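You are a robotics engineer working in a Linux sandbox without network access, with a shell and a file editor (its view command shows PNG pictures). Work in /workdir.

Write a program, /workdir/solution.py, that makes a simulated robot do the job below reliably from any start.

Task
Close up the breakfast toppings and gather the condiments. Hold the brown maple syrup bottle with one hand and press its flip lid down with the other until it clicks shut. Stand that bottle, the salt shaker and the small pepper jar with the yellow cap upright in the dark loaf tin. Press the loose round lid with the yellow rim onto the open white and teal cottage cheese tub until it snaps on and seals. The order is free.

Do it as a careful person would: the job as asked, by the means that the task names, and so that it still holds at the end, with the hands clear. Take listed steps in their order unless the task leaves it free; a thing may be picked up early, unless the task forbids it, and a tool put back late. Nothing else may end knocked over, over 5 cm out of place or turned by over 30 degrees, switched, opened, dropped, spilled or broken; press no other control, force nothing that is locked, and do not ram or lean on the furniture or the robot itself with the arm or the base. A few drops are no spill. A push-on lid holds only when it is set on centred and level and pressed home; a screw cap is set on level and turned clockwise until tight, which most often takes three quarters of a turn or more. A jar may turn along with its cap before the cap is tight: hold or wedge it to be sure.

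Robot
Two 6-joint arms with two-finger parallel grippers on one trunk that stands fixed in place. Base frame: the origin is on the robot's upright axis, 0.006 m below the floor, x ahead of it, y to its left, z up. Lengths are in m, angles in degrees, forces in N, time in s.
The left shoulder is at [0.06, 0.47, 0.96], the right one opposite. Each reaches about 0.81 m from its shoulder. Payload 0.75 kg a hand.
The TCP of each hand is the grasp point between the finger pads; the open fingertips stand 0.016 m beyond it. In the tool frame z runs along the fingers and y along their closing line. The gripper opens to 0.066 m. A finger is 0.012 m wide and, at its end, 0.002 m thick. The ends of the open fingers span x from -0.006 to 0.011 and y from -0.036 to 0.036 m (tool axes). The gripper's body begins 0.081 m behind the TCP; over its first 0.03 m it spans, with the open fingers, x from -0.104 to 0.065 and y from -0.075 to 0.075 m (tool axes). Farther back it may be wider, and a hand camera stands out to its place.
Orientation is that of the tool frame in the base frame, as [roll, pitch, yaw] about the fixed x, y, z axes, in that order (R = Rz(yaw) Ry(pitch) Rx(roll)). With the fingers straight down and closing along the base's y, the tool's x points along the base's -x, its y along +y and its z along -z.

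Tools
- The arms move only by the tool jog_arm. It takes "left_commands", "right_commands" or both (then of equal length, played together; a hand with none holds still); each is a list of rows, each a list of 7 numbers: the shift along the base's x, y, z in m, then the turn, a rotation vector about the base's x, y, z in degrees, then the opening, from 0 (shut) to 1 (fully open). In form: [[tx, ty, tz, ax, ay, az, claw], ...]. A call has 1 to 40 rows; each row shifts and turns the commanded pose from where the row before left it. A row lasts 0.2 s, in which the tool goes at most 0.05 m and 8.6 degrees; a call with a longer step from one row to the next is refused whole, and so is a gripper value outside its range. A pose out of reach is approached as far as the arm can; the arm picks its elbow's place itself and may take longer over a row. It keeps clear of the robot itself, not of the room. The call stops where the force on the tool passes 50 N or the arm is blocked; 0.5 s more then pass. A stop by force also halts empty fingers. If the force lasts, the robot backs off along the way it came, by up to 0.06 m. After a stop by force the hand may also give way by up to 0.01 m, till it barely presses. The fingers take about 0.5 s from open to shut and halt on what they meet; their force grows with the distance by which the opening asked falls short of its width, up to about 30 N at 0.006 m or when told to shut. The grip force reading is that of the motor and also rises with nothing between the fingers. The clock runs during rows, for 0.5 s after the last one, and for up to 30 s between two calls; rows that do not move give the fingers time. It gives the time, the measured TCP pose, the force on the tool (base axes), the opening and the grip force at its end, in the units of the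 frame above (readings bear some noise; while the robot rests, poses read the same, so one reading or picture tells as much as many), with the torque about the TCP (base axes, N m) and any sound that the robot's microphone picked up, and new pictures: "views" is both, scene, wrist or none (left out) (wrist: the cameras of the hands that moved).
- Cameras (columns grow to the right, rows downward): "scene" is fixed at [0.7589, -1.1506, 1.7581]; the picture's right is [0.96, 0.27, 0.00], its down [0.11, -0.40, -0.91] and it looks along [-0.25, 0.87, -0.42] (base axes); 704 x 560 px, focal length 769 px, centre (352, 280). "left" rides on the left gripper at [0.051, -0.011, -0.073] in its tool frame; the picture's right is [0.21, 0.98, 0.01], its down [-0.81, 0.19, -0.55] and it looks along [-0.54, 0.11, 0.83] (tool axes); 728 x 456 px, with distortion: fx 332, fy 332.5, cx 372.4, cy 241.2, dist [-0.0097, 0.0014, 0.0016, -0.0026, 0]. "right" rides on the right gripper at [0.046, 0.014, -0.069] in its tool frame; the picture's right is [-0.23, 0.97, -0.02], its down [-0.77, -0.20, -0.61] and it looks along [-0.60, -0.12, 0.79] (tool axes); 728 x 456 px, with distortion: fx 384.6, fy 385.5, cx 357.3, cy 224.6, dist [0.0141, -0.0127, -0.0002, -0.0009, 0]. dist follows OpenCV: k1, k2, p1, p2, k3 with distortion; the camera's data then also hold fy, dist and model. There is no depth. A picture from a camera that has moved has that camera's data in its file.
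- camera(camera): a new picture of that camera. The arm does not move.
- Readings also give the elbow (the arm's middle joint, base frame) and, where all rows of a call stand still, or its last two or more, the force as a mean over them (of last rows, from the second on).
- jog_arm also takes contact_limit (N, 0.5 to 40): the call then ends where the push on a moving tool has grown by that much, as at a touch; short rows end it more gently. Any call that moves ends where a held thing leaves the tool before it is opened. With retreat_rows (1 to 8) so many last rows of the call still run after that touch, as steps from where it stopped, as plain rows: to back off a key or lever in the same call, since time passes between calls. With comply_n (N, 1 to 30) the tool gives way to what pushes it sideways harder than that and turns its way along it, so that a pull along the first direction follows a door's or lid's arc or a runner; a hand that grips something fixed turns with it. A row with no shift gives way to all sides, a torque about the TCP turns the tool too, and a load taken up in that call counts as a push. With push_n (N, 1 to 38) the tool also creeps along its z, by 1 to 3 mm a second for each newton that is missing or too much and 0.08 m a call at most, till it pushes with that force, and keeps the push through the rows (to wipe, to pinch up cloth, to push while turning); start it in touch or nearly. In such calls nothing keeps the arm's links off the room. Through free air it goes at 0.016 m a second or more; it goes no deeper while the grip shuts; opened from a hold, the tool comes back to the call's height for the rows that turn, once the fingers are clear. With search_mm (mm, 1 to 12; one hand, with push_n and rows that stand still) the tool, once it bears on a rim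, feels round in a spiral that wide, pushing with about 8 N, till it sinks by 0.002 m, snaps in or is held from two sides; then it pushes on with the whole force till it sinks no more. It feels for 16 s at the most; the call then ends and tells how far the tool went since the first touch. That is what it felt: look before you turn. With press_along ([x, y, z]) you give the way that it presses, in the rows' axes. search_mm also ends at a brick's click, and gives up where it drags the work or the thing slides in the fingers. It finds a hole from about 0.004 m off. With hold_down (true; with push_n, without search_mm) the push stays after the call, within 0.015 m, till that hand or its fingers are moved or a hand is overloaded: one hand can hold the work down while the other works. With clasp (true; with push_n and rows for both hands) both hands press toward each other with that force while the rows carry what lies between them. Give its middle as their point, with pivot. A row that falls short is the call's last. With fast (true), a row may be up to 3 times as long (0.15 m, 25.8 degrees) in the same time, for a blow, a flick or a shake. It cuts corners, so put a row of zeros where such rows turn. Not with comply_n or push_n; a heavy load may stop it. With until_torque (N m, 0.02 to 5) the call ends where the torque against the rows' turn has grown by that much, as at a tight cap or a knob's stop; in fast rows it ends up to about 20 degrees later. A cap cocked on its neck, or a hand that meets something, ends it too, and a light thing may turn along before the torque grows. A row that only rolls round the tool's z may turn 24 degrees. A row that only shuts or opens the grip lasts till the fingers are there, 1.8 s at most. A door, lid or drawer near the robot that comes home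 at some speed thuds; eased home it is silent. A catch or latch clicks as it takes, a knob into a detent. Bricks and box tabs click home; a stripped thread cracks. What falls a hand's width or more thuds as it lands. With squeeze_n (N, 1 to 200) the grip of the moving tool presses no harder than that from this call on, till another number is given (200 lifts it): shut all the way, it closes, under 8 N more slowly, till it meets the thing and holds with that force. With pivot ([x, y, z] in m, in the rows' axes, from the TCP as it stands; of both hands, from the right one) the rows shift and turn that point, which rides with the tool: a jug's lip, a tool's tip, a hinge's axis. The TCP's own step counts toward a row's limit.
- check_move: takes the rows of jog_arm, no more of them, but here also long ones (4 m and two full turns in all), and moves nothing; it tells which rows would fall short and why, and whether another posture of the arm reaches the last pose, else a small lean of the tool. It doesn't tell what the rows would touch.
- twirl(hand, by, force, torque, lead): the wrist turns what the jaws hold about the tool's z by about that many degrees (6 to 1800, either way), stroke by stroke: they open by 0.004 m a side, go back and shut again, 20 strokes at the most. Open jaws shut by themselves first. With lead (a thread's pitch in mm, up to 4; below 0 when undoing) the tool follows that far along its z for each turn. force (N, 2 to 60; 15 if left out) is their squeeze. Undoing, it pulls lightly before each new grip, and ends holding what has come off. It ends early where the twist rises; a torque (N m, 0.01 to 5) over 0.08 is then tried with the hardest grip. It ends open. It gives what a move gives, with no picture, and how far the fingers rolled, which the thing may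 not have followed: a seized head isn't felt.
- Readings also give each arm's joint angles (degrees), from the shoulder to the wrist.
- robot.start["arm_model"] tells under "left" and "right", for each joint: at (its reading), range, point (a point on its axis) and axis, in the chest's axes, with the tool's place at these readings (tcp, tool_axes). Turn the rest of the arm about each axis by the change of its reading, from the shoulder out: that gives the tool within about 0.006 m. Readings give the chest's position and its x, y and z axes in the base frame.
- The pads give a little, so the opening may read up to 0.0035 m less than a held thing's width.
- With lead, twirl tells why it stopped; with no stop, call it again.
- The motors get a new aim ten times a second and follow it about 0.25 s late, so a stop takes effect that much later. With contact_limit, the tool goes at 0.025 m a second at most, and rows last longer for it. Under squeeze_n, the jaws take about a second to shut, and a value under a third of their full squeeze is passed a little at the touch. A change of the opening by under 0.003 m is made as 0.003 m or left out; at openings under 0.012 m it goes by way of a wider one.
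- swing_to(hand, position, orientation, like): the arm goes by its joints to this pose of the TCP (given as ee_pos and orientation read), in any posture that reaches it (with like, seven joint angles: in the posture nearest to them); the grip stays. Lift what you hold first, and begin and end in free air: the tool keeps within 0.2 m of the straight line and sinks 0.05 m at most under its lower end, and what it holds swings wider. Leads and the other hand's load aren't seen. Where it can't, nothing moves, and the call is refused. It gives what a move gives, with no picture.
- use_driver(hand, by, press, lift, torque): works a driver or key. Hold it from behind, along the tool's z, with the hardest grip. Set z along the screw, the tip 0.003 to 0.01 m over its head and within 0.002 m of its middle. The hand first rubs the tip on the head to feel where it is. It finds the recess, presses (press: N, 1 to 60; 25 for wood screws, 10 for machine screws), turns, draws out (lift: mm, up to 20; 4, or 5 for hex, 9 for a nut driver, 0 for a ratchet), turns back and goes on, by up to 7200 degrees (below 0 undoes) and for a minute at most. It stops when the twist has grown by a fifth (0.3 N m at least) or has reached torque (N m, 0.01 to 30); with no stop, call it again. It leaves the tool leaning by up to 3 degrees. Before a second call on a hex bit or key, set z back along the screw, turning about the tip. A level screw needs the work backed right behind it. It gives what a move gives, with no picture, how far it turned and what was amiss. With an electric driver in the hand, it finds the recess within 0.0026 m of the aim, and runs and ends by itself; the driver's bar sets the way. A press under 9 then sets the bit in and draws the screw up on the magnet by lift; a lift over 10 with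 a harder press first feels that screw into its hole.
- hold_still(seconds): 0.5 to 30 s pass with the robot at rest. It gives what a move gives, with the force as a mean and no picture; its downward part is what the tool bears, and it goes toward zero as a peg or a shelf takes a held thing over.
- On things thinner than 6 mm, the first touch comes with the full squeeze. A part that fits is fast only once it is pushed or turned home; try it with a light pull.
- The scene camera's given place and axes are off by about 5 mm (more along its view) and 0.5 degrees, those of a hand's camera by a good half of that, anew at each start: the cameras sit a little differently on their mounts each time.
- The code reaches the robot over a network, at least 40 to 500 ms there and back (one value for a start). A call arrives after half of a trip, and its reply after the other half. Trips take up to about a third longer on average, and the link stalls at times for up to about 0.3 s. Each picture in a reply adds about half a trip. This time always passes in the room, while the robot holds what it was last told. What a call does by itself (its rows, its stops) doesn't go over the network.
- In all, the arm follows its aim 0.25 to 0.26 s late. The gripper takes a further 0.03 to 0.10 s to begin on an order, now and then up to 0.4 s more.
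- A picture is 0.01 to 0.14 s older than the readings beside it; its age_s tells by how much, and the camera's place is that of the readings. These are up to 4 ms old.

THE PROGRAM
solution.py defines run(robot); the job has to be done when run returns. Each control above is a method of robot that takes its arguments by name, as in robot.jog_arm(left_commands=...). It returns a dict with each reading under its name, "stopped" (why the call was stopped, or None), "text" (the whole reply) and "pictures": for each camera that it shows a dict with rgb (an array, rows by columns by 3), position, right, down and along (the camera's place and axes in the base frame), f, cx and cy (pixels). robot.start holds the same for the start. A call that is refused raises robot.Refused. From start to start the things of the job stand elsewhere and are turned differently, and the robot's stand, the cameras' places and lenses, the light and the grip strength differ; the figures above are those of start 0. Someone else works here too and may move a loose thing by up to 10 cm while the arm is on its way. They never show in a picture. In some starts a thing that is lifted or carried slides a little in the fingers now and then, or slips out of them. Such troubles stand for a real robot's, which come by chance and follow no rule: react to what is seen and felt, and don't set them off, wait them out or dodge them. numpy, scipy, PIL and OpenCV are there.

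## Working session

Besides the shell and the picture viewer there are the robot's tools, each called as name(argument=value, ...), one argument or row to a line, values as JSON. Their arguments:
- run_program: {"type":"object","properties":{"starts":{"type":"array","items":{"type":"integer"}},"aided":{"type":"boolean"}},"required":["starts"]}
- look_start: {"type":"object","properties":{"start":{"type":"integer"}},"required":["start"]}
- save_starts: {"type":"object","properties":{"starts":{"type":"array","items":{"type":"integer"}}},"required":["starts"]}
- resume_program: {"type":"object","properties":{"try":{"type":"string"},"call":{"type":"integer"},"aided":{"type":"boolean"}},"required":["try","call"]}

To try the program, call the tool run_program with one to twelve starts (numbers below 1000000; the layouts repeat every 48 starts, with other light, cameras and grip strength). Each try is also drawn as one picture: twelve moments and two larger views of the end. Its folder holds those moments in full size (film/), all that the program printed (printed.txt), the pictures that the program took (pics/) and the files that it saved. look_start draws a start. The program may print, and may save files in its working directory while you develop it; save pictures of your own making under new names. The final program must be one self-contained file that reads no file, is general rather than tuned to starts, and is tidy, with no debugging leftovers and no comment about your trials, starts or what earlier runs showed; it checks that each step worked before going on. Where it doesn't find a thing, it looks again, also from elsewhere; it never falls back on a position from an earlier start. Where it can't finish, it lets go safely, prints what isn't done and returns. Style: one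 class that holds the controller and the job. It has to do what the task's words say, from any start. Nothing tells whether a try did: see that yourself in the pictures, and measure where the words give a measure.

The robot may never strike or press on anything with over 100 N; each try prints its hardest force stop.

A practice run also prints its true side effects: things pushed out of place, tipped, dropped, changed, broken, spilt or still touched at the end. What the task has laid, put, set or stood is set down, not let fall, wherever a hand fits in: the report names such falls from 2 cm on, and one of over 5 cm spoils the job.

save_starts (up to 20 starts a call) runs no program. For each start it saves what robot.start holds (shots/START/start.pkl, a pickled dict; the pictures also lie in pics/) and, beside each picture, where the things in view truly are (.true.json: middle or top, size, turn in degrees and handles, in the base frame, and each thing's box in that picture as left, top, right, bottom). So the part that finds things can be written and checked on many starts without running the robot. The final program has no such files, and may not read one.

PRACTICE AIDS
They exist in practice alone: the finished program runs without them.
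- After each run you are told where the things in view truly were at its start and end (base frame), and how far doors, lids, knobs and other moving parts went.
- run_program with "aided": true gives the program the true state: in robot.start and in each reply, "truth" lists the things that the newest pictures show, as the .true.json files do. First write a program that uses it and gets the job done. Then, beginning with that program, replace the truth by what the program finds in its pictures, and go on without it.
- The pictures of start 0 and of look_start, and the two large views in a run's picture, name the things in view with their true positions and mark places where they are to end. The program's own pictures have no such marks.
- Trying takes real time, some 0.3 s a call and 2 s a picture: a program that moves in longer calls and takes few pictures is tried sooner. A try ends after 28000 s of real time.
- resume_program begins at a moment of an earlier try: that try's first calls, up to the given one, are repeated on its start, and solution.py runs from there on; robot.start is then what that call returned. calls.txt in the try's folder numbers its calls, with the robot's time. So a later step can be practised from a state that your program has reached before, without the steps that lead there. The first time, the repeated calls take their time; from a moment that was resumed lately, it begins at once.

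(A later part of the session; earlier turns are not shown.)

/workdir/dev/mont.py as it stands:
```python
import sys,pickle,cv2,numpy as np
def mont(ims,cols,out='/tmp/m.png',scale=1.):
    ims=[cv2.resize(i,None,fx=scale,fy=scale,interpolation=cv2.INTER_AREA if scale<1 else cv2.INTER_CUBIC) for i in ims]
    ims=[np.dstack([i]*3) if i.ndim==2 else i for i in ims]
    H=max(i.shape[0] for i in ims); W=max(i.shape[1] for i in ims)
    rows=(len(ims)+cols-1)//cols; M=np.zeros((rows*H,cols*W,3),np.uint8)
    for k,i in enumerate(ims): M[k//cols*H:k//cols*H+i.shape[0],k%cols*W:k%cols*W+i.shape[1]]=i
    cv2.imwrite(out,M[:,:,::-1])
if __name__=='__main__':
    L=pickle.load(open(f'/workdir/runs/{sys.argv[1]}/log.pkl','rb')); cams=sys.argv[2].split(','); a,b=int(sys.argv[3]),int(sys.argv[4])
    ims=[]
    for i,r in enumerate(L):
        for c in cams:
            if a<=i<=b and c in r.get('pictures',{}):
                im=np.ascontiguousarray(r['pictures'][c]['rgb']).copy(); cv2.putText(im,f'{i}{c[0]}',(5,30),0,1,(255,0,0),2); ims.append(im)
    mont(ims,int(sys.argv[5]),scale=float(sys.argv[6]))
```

```bash
cd /workdir/dev; export OMP_NUM_THREADS=1; cat > /tmp/e.py <<'E'
import glob, cv2, numpy as np
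from mont import mont
for part,ss in enumerate((range(1136,1140),range(1140,1144),range(1144,1148))):
    ims=[]
    for s in ss:
        fs=[f for f in sorted(glob.glob(f'/workdir/runs/085_start{s}/pics/*.png')) if 'scene' not in f][-6:-3]
        for f in fs:
            im=cv2.imread(f)[:,:,::-1].copy()
            cv2.putText(im,f'{s} '+f.split('/')[-1],(5,25),0,0.8,(255,0,0),2)
            ims.append(im)
    mont(ims,3,out=f'/tmp/m{part}.png',scale=0.75)
E
PYTHONPATH=.:$PYTHONPATH python /tmp/e.py; grep -n "def " ../solution.py | sed -n '55,200p' | awk '{print $1,$3}' | sed 's/(.*//' | tr '\n' ' '
```

```text
463:def shift): 467:def back, 474:def back, 479:def fork, 488:def axes, 493:def far_edge, 502:def yaw, 512:def tub, 533: __init__ 563: joints 569: posture 574: pose 577: rows_for 595: follow 611: recover_aim 617: relax 623: joint_path 630: straight_path 644: nudge 658: settle 666: set_fingers 671: hand_balls 677: arm_balls 691: counter 694: joint_errors 702: true_shoulder 706: camera_pose 719: make_view 733: free_range 747: find_speckles 767: tie 790: calibrate 820: camera_slopes 831: calibrate_anew 841: take_pictures 845: survey 860: raise_hands 871: find_bare 904: map_counter 916: find_edge 944: rate 978: refine 994: judge 998: unhidden 1000: cover 1016: over_counter 1019: support 1031: ground_under 1034: search 1061: fit_resting 1071: find_flap 1073: flap 1088: find_things 1107: map_obstacles 1118: supposing 1127: platform_gaps 1138: crowding 1165: trace 1175: balls 1178: way_cost 1191: kept_upright 1202: go 1229: go_to 1234: harmless 1240: move 1255: line 1262: rise 1269: park 1276: viewpoints 1298: look_at 1309: search_near 1315: notice 1331: convincing 1335: resting_poses 1346: locate 1365: lift_height 1368: in_tin 1371: grip_cost 1384: grips 1406: standing_cost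 1412: free_stands 1424: best_carry 1433: plan_carry 1455: confirm 1466: grasp 1478: release 1486: check_load 1505: set_down 1524: pick_up 1531: carry 1541: plan_righting 1570: stand_up 1578: slots 1587: slot 1592: reach 1596: outlook 1615: plan_shutting 1636: push 1643: press 1657: shut_bottle 1688: on_tub 1691: steps_cost 1698: take_steps 1702: cheapest 1710: touch_lid 1730: hover 1739: plan_slide 1745: sliding_cost 1751: touch_down 1756: slide_lid 1773: plan_laying 1777: edge_spots 1788: plan_pinch 1808: leading_cost 1815: clasp_cost 1831: plan_clasp 1843: plan_unclasp 1854: clasped_at 1860: step_clasp 1878: lead_clasp 1886: clasp_lid 1901: bring 1920: ease_off 1926: lay_lid 1942: pinch_lid 1958: lower_lid 1968: inspect_lid 1981: seal_tub 2003: take_stock 2027: attempt 2036: let_go 2059: next_step 2070: work_on 2082: review 2090: do 2105:def  
```

View /tmp/m0.png

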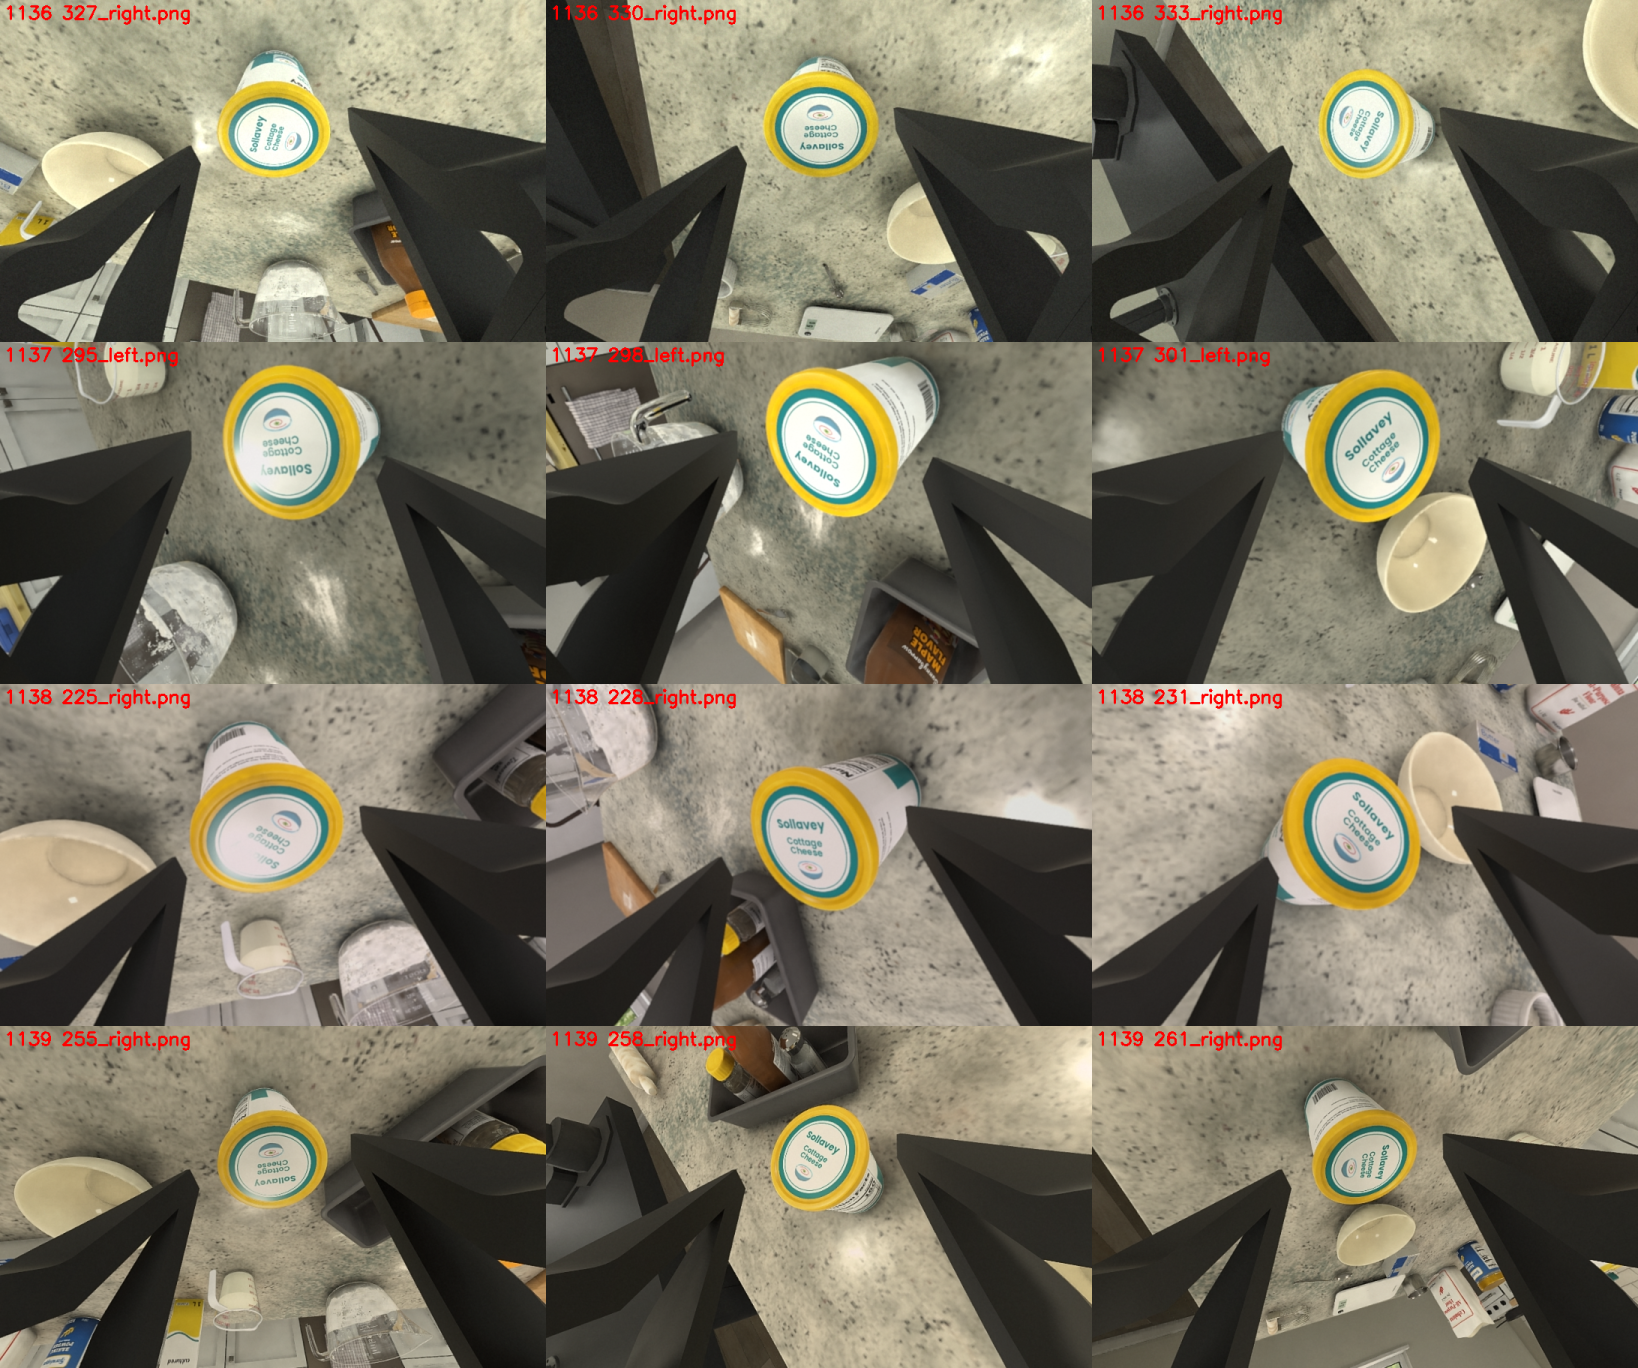

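View /tmp/m1.png

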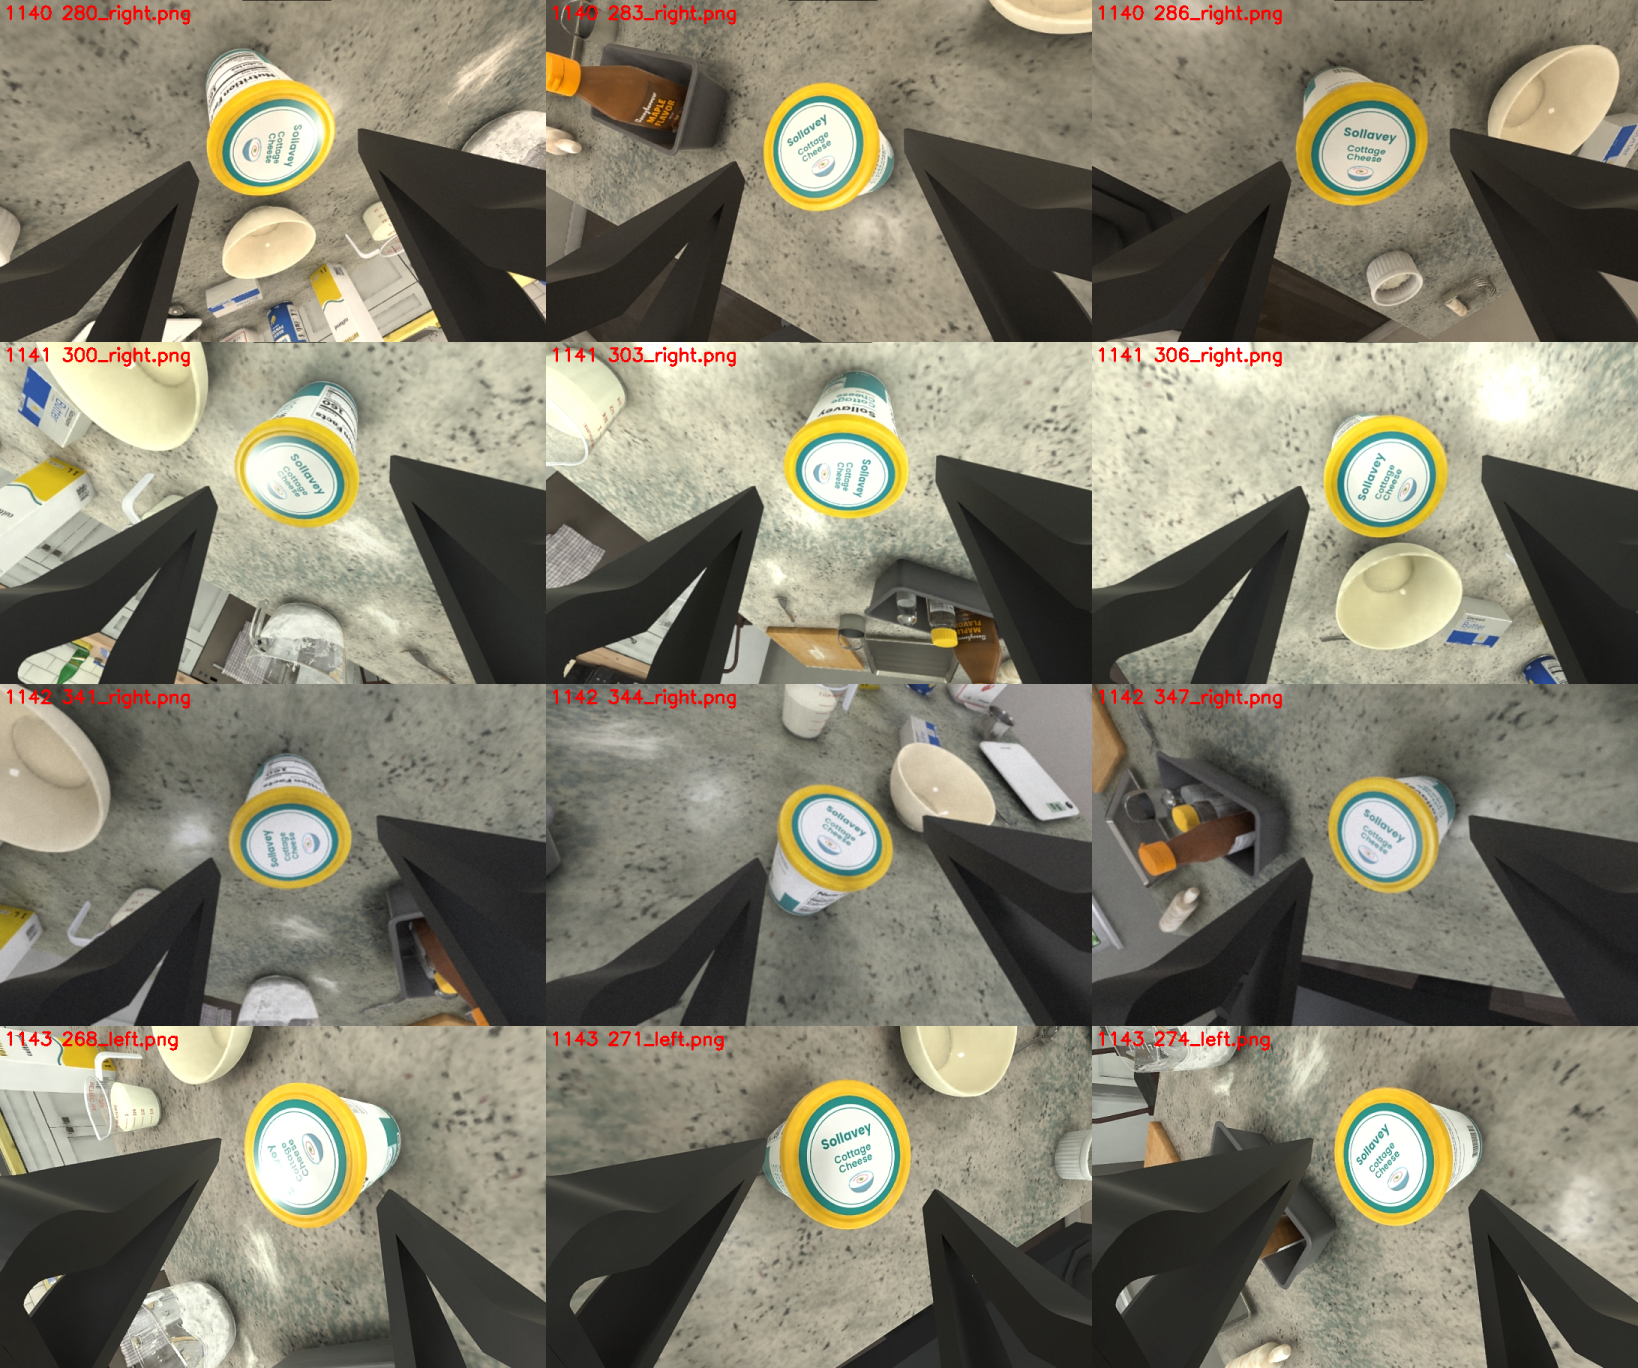

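View /tmp/m2.png

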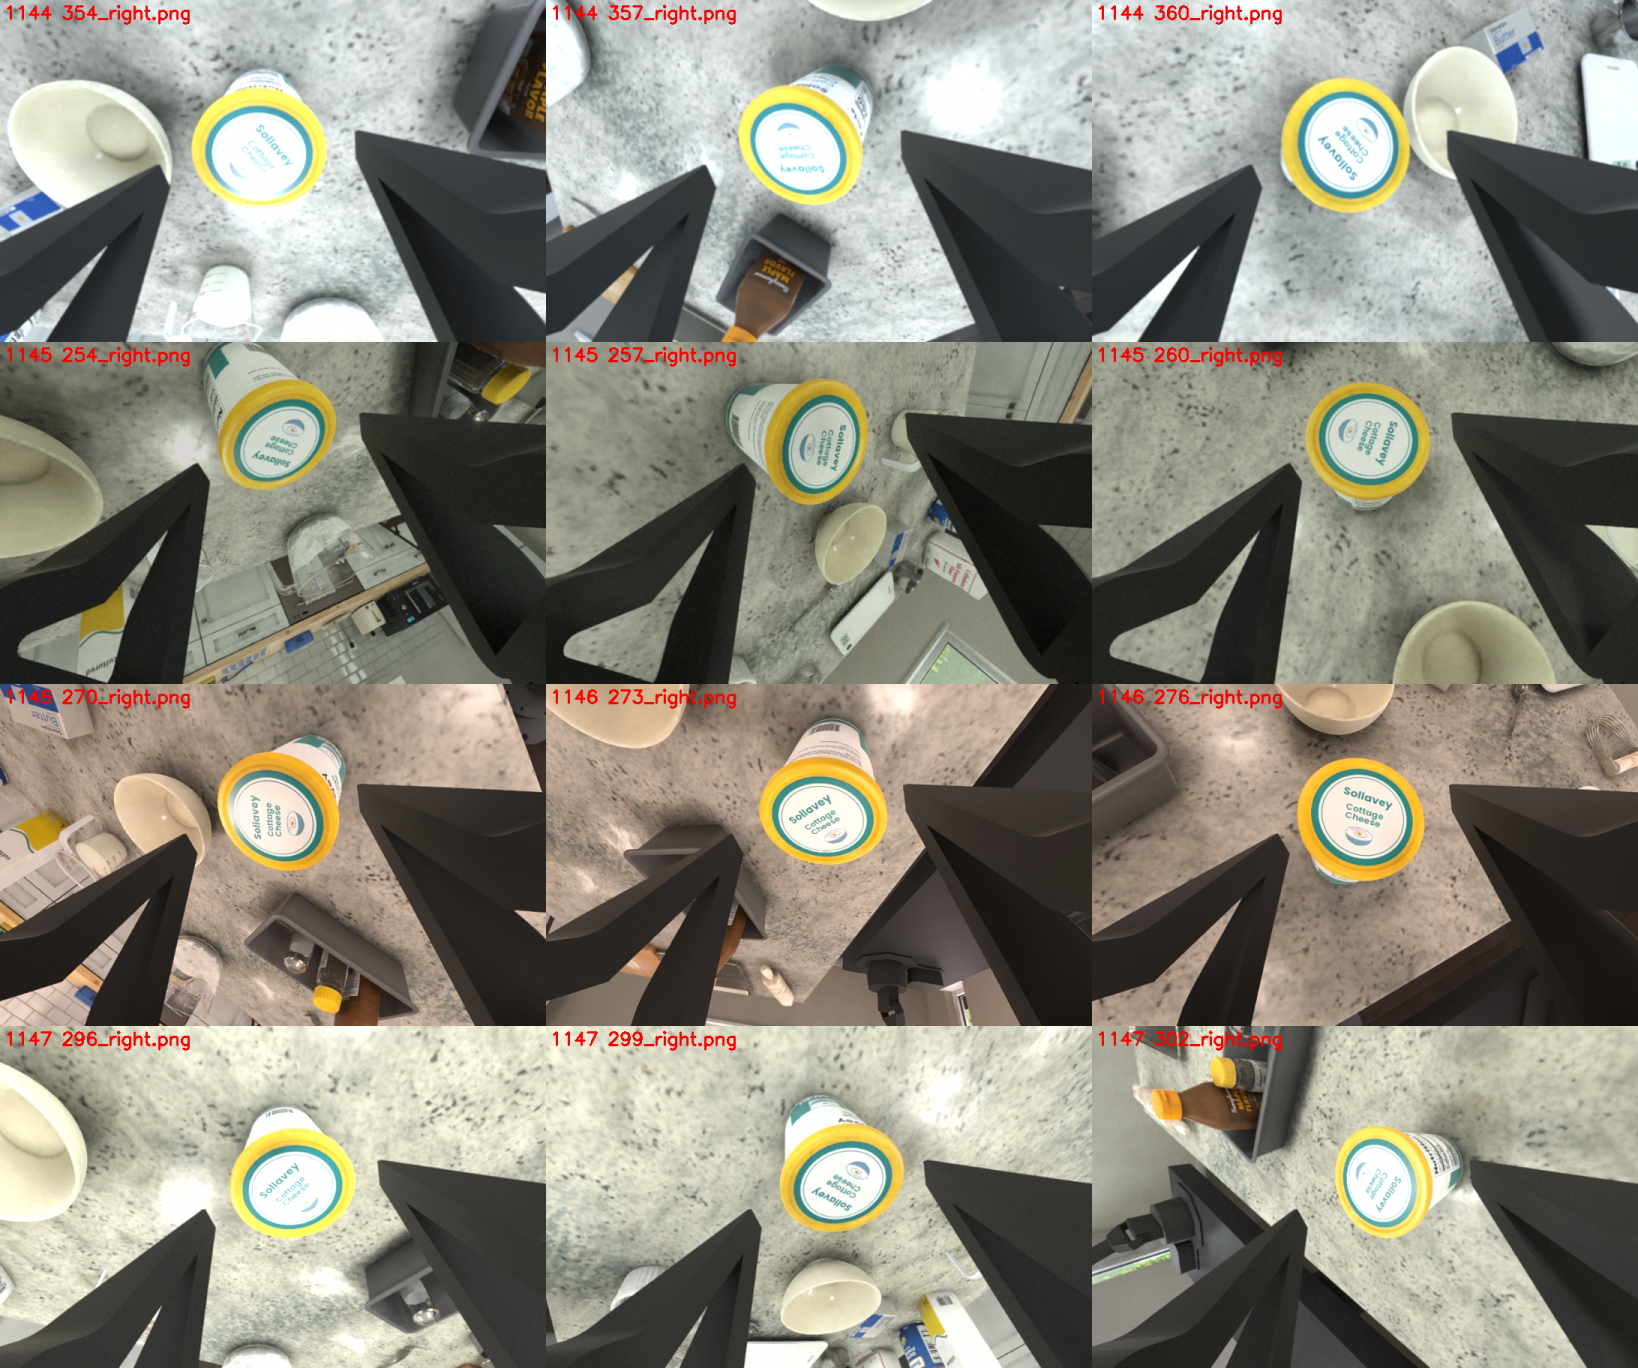

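```bash
cd /workdir; sed -n 1630,1690p solution.py; sed -n 1955,2106p solution.py; grep -n -E "open\(|truth|import |imwrite|pickle|np\.load|np\.save|sleep" solution.py; grep -n "print(" solution.py
```

```text
                    other = self.arm_balls(hold.hand, hold.path[1], hold.width)
                    with self.supposing("bottle", bottle):
                        cost += self.crowding(hand, path, 0, touch=["bottle", "flap"], other=other).max()
                    best = min(best, (cost, hold, stance), key=first)
        return best

    def push(self, hand, force, towards=None, rest=3):
        """Bear down with the fingertips, at rest or on a level way."""
        path = [] if towards is None else self.straight_path(
            hand, self.posture(hand), np.r_[towards[:2], self.pose(hand)[0][2]], step=0.008)
        self.crept.add(hand)
        self.follow({hand: path or []}, rest, push_n=force, press_along=[0, 0, -1])

    def press(self, hand, sound):
        """Press down ever harder until a sound is heard, and tell whether it was.

        The arm relaxes before it rises, so that the fingertips drag nothing along.
        """
        for force in (12, 22, 30, 35):
            self.push(hand, force, rest=18)
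            if sound in self.heard:
                break
        self.push(hand, 12, rest=12)
        self.push(hand, 1, rest=18)
        self.rise(hand, 0.04, tolerance=0.008)
        return sound in self.heard

    def shut_bottle(self):
        """Hold the bottle where both hands reach it, swing its lid over and press it until it clicks."""
        bottle = self.things["bottle"]
        cost, hold, stance = self.plan_shutting(bottle)
        if cost > 4:
            goals, least = [], cost - 2
            for own, stand in self.free_stands(bottle, np.arange(-40, 221, 20) * DEG):
                if own < least:
                    goals.append((own + self.plan_shutting(stand)[0], stand))
                    least = min(least, goals[-1][0])
            if least < cost - 2:
                self.carry("bottle", [(2 * own, stand) for own, stand in goals if own < min(least + 2, cost - 2)])
                return
        require(hold, "the bottle cannot be reached with both hands")
        self.grasp(hold)
        hand, bottle = OTHER[hold.hand], self.things["bottle"]
        self.opening[hand] = 0
        self.go_to(hand, *sweep_poses(bottle, stance)[0])
        for position, axes in sweep_poses(bottle, stance)[1:-1]:
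            self.line(hand, position, axes, step=0.006)
        for lever in LEVERS:
            self.line(hand, *pressing_pose(bottle, stance, lever), step=0.006, tolerance=0.003)
            if self.press(hand, "click"):
                self.things["bottle"] = changed(bottle, flap=0)
                break
        self.park(hand)
        self.release(hold.hand, stand_off(bottle, hold))
        require(self.things["bottle"].flap == 0, "the flip lid did not click")

    # ---------------------------------------------------------------- the tub's lid

    def on_tub(self, lid):
        return lid.position[2] > self.counter + 0.07

        self.rise(hand, 0.03)
        self.put_back()

    def lower_lid(self, hand, roll):
        """Carry the pinched lid to the tub and let it down on the rim."""
        lid = self.load[hand]
        steps = self.hover("tub", hand, self.plan_laying(lid, hand, roll, self.reading[hand + "_width"])[1])
        self.take_steps(hand, [(*steps[0][:2], 0.0)], 0.0015)
        self.confirm("tub", hand)
        self.load[hand] = None
        self.things["lid"] = changed(lid, position=lid_seat(self.things["tub"]), axes=np.eye(3), upturned=False)
        self.take_steps(hand, steps[1:], 0.002)

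    def inspect_lid(self):
        """Measure how the lid lies on the tub, which may have been dragged a little."""
        lid = self.things["lid"]
        views = self.look_at(lid.position, 0.2, 3)
        lid = self.refine(self.search_near(lid, views, 0.03), [view for view in views if view.camera in HANDS],
                          [0.003] * 3, (0.08, 0.08, 0), np.geomspace(0.004, 0.0007, 16))
        require(lid.fit > 0.7 * lid.usual, "the lid is not on the tub")
        self.things["lid"] = lid
        tub = self.fit_resting(self.things["tub"], views)
        if tub.fit > 0.65 * tub.usual:
            self.things["tub"] = tub
        return lid

    def seal_tub(self):
        """Nudge the lid until it has dropped over the rim, press it home, and see that it is level."""
        lid, tub = self.inspect_lid(), self.things["tub"]
        if tilt(lid) > 2.5 * DEG:
            low_side, spots = bearing(lid.axes[:, 2]), []
            for swing in np.arange(-75, 76, 25) * DEG:
                rim = lid_radius(lid) * heading(low_side + swing)
                spots.append((2 * swing**2, lid.position + rim - (rim @ lid.axes[:, 2] + 0.002) * UP, unit(rim)))
            offset = np.clip((lid.position - tub.position) @ heading(low_side), 0.003, 0.008)
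            hand = self.touch_lid(spots, offset + 0.002, tolerance=0.003)
            position = self.pose(hand)[0]
            self.line(hand, position + 0.012 * heading(bearing(position - lid.position)))
            self.rise(hand, 0.04)
        elif "snap" in self.heard:
            self.placed.add("lid")
        else:
            require(self.failures.count("snap") < 3, "the lid does not snap on")
            if not self.press(self.touch_lid([(0, middle(lid), UP)], 0.003), "snap"):
                self.failures.append("snap")

    # ---------------------------------------------------------------- the job

    def take_stock(self):
        """Calibrate the arms and find the counter and all things, looking again where that is needed."""
        self.views = [self.make_view(*item) for item in self.robot.start["pictures"].items()]
        self.raise_hands()
        self.survey(0)
        if abs(bearing(self.inward)) > 15 * DEG:
            self.survey(bearing(self.inward))
        self.find_things()
        for turn in (20, -20):
            if min(map(fit_of, self.things.values())) < 0.3:
                self.survey(0.5 * bearing(self.inward) + turn * DEG)
                self.find_things()
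        for name, thing in self.things.items():
            require(thing.fit > 0.25, f"the {name} is not to be seen")
        self.map_obstacles()
        for hand in HANDS:
            if sum(a.camera == b.camera == hand for a, b, _, _ in self.ties) < 6:
                foot = np.r_[SHOULDER[hand][0][:2], self.counter]
                self.views += self.look_at(foot + (self.edge + 0.1 - foot @ self.inward) * self.inward, 0.3, 7, hand)
                self.calibrate_anew()
                for name, thing in self.things.items():
                    thing = changed(thing, position=np.r_[thing.position[:2], self.counter])
                    self.things[name] = self.fit_resting(thing, self.views)

    def attempt(self, step, *arguments):
        """Take a step, and tell whether it went through."""
        try:
            step(*arguments)
        except (RuntimeError, ValueError, self.robot.Refused) as trouble:
            print("Trouble:", trouble)
            return False
        return True

    def let_go(self, hand):
        """Get a hand empty and clear after a step has gone wrong."""
        self.relax(hand)
        for _ in range(2):
            if self.load[hand] and self.put_back and self.set_fingers(hand, 0) > 0.002:
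                self.attempt(self.put_back)
        if self.load[hand]:
            thing = carried(self.load[hand], self.pose(hand))
            ground = self.ground_under(thing)
            drop = (skin(thing)[:, 2].min() - ground[2]) * UP
            if self.set_fingers(hand, 0) > 0.002:
                path = self.straight_path(hand, self.posture(hand), self.pose(hand)[0] - drop, step=0.005)
                self.follow({hand: path or []}, contact_limit=30)
            upright = rotation(righting(thing.axes[:, 2])) @ thing.axes
            self.things[thing.name] = changed(thing, position=ground, axes=upright)
            self.load[hand] = None
        near = self.crowding(hand, [self.posture(hand)], self.opening[hand])[0] > 1
        if (near or self.opening[hand] == 0) and self.reading[hand + "_width"] > 0.002:
            self.release(hand, 0.05)
        elif near:
            position, axes = self.pose(hand)
            self.line(hand, position - 0.05 * axes[:, 2], step=0.01)

    def next_step(self, name):
        """What brings a thing nearer to where the job wants it; None when it is there."""
        thing = self.things[name]
        if name == "lid":
            return None if name in self.placed else self.seal_tub if self.on_tub(thing) else self.lay_lid
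        if tilt(thing) > 0.2:
            return partial(self.stand_up, name)
        if thing.flap:
            return self.shut_bottle
        return None if name in self.placed and self.in_tin(thing) else partial(self.carry, name, self.slots(name))

    def work_on(self, name):
        troubles = 0
        for _ in range(24):
            step = partial(self.locate, max(self.doubts)) if self.doubts else self.next_step(name)
            if step is None or troubles == 4:
                return
            if not self.attempt(step):
                troubles += 1
                self.doubts.add(name)
                for hand in sorted(HANDS, key=lambda hand: self.reading[hand + "_width"]):
                    self.attempt(self.let_go, hand)

    def review(self):
        """Look into the tin once more, and doubt what does not stand there as it was put."""
        views = self.look_at(middle(self.things["tin"]), 0.28, 3)
        self.notice(views)
        for name in GRIPS:
            if name in self.placed and not self.convincing(self.fit_resting(self.things[name], views)):
                self.doubts.add(name)

    def do(self):
        undone = list(TASKS)
        if self.attempt(self.take_stock):
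            for _ in range(3):
                for name in undone:
                    self.work_on(name)
                self.attempt(self.review)
                undone = [name for name in TASKS if name in self.doubts or self.next_step(name)]
                if not undone:
                    break
            for hand in HANDS:
                self.attempt(self.park, hand)
        print("Not done: " + "; ".join(TASKS[name] for name in undone) if undone else "All done.")


def run(robot):
    Job(robot).do()
7:from contextlib import contextmanager
8:from functools import cache, partial
9:from itertools import combinations, permutations, product
10:from types import SimpleNamespace
12:import cv2
13:import numpy as np
14:from scipy import ndimage
15:from scipy.spatial.distance import cdist
16:from scipy.spatial.transform import Rotation
2032:            print("Trouble:", trouble)
2102:        print("Not done: " + "; ".join(TASKS[name] for name in undone) if undone else "All done.")
```

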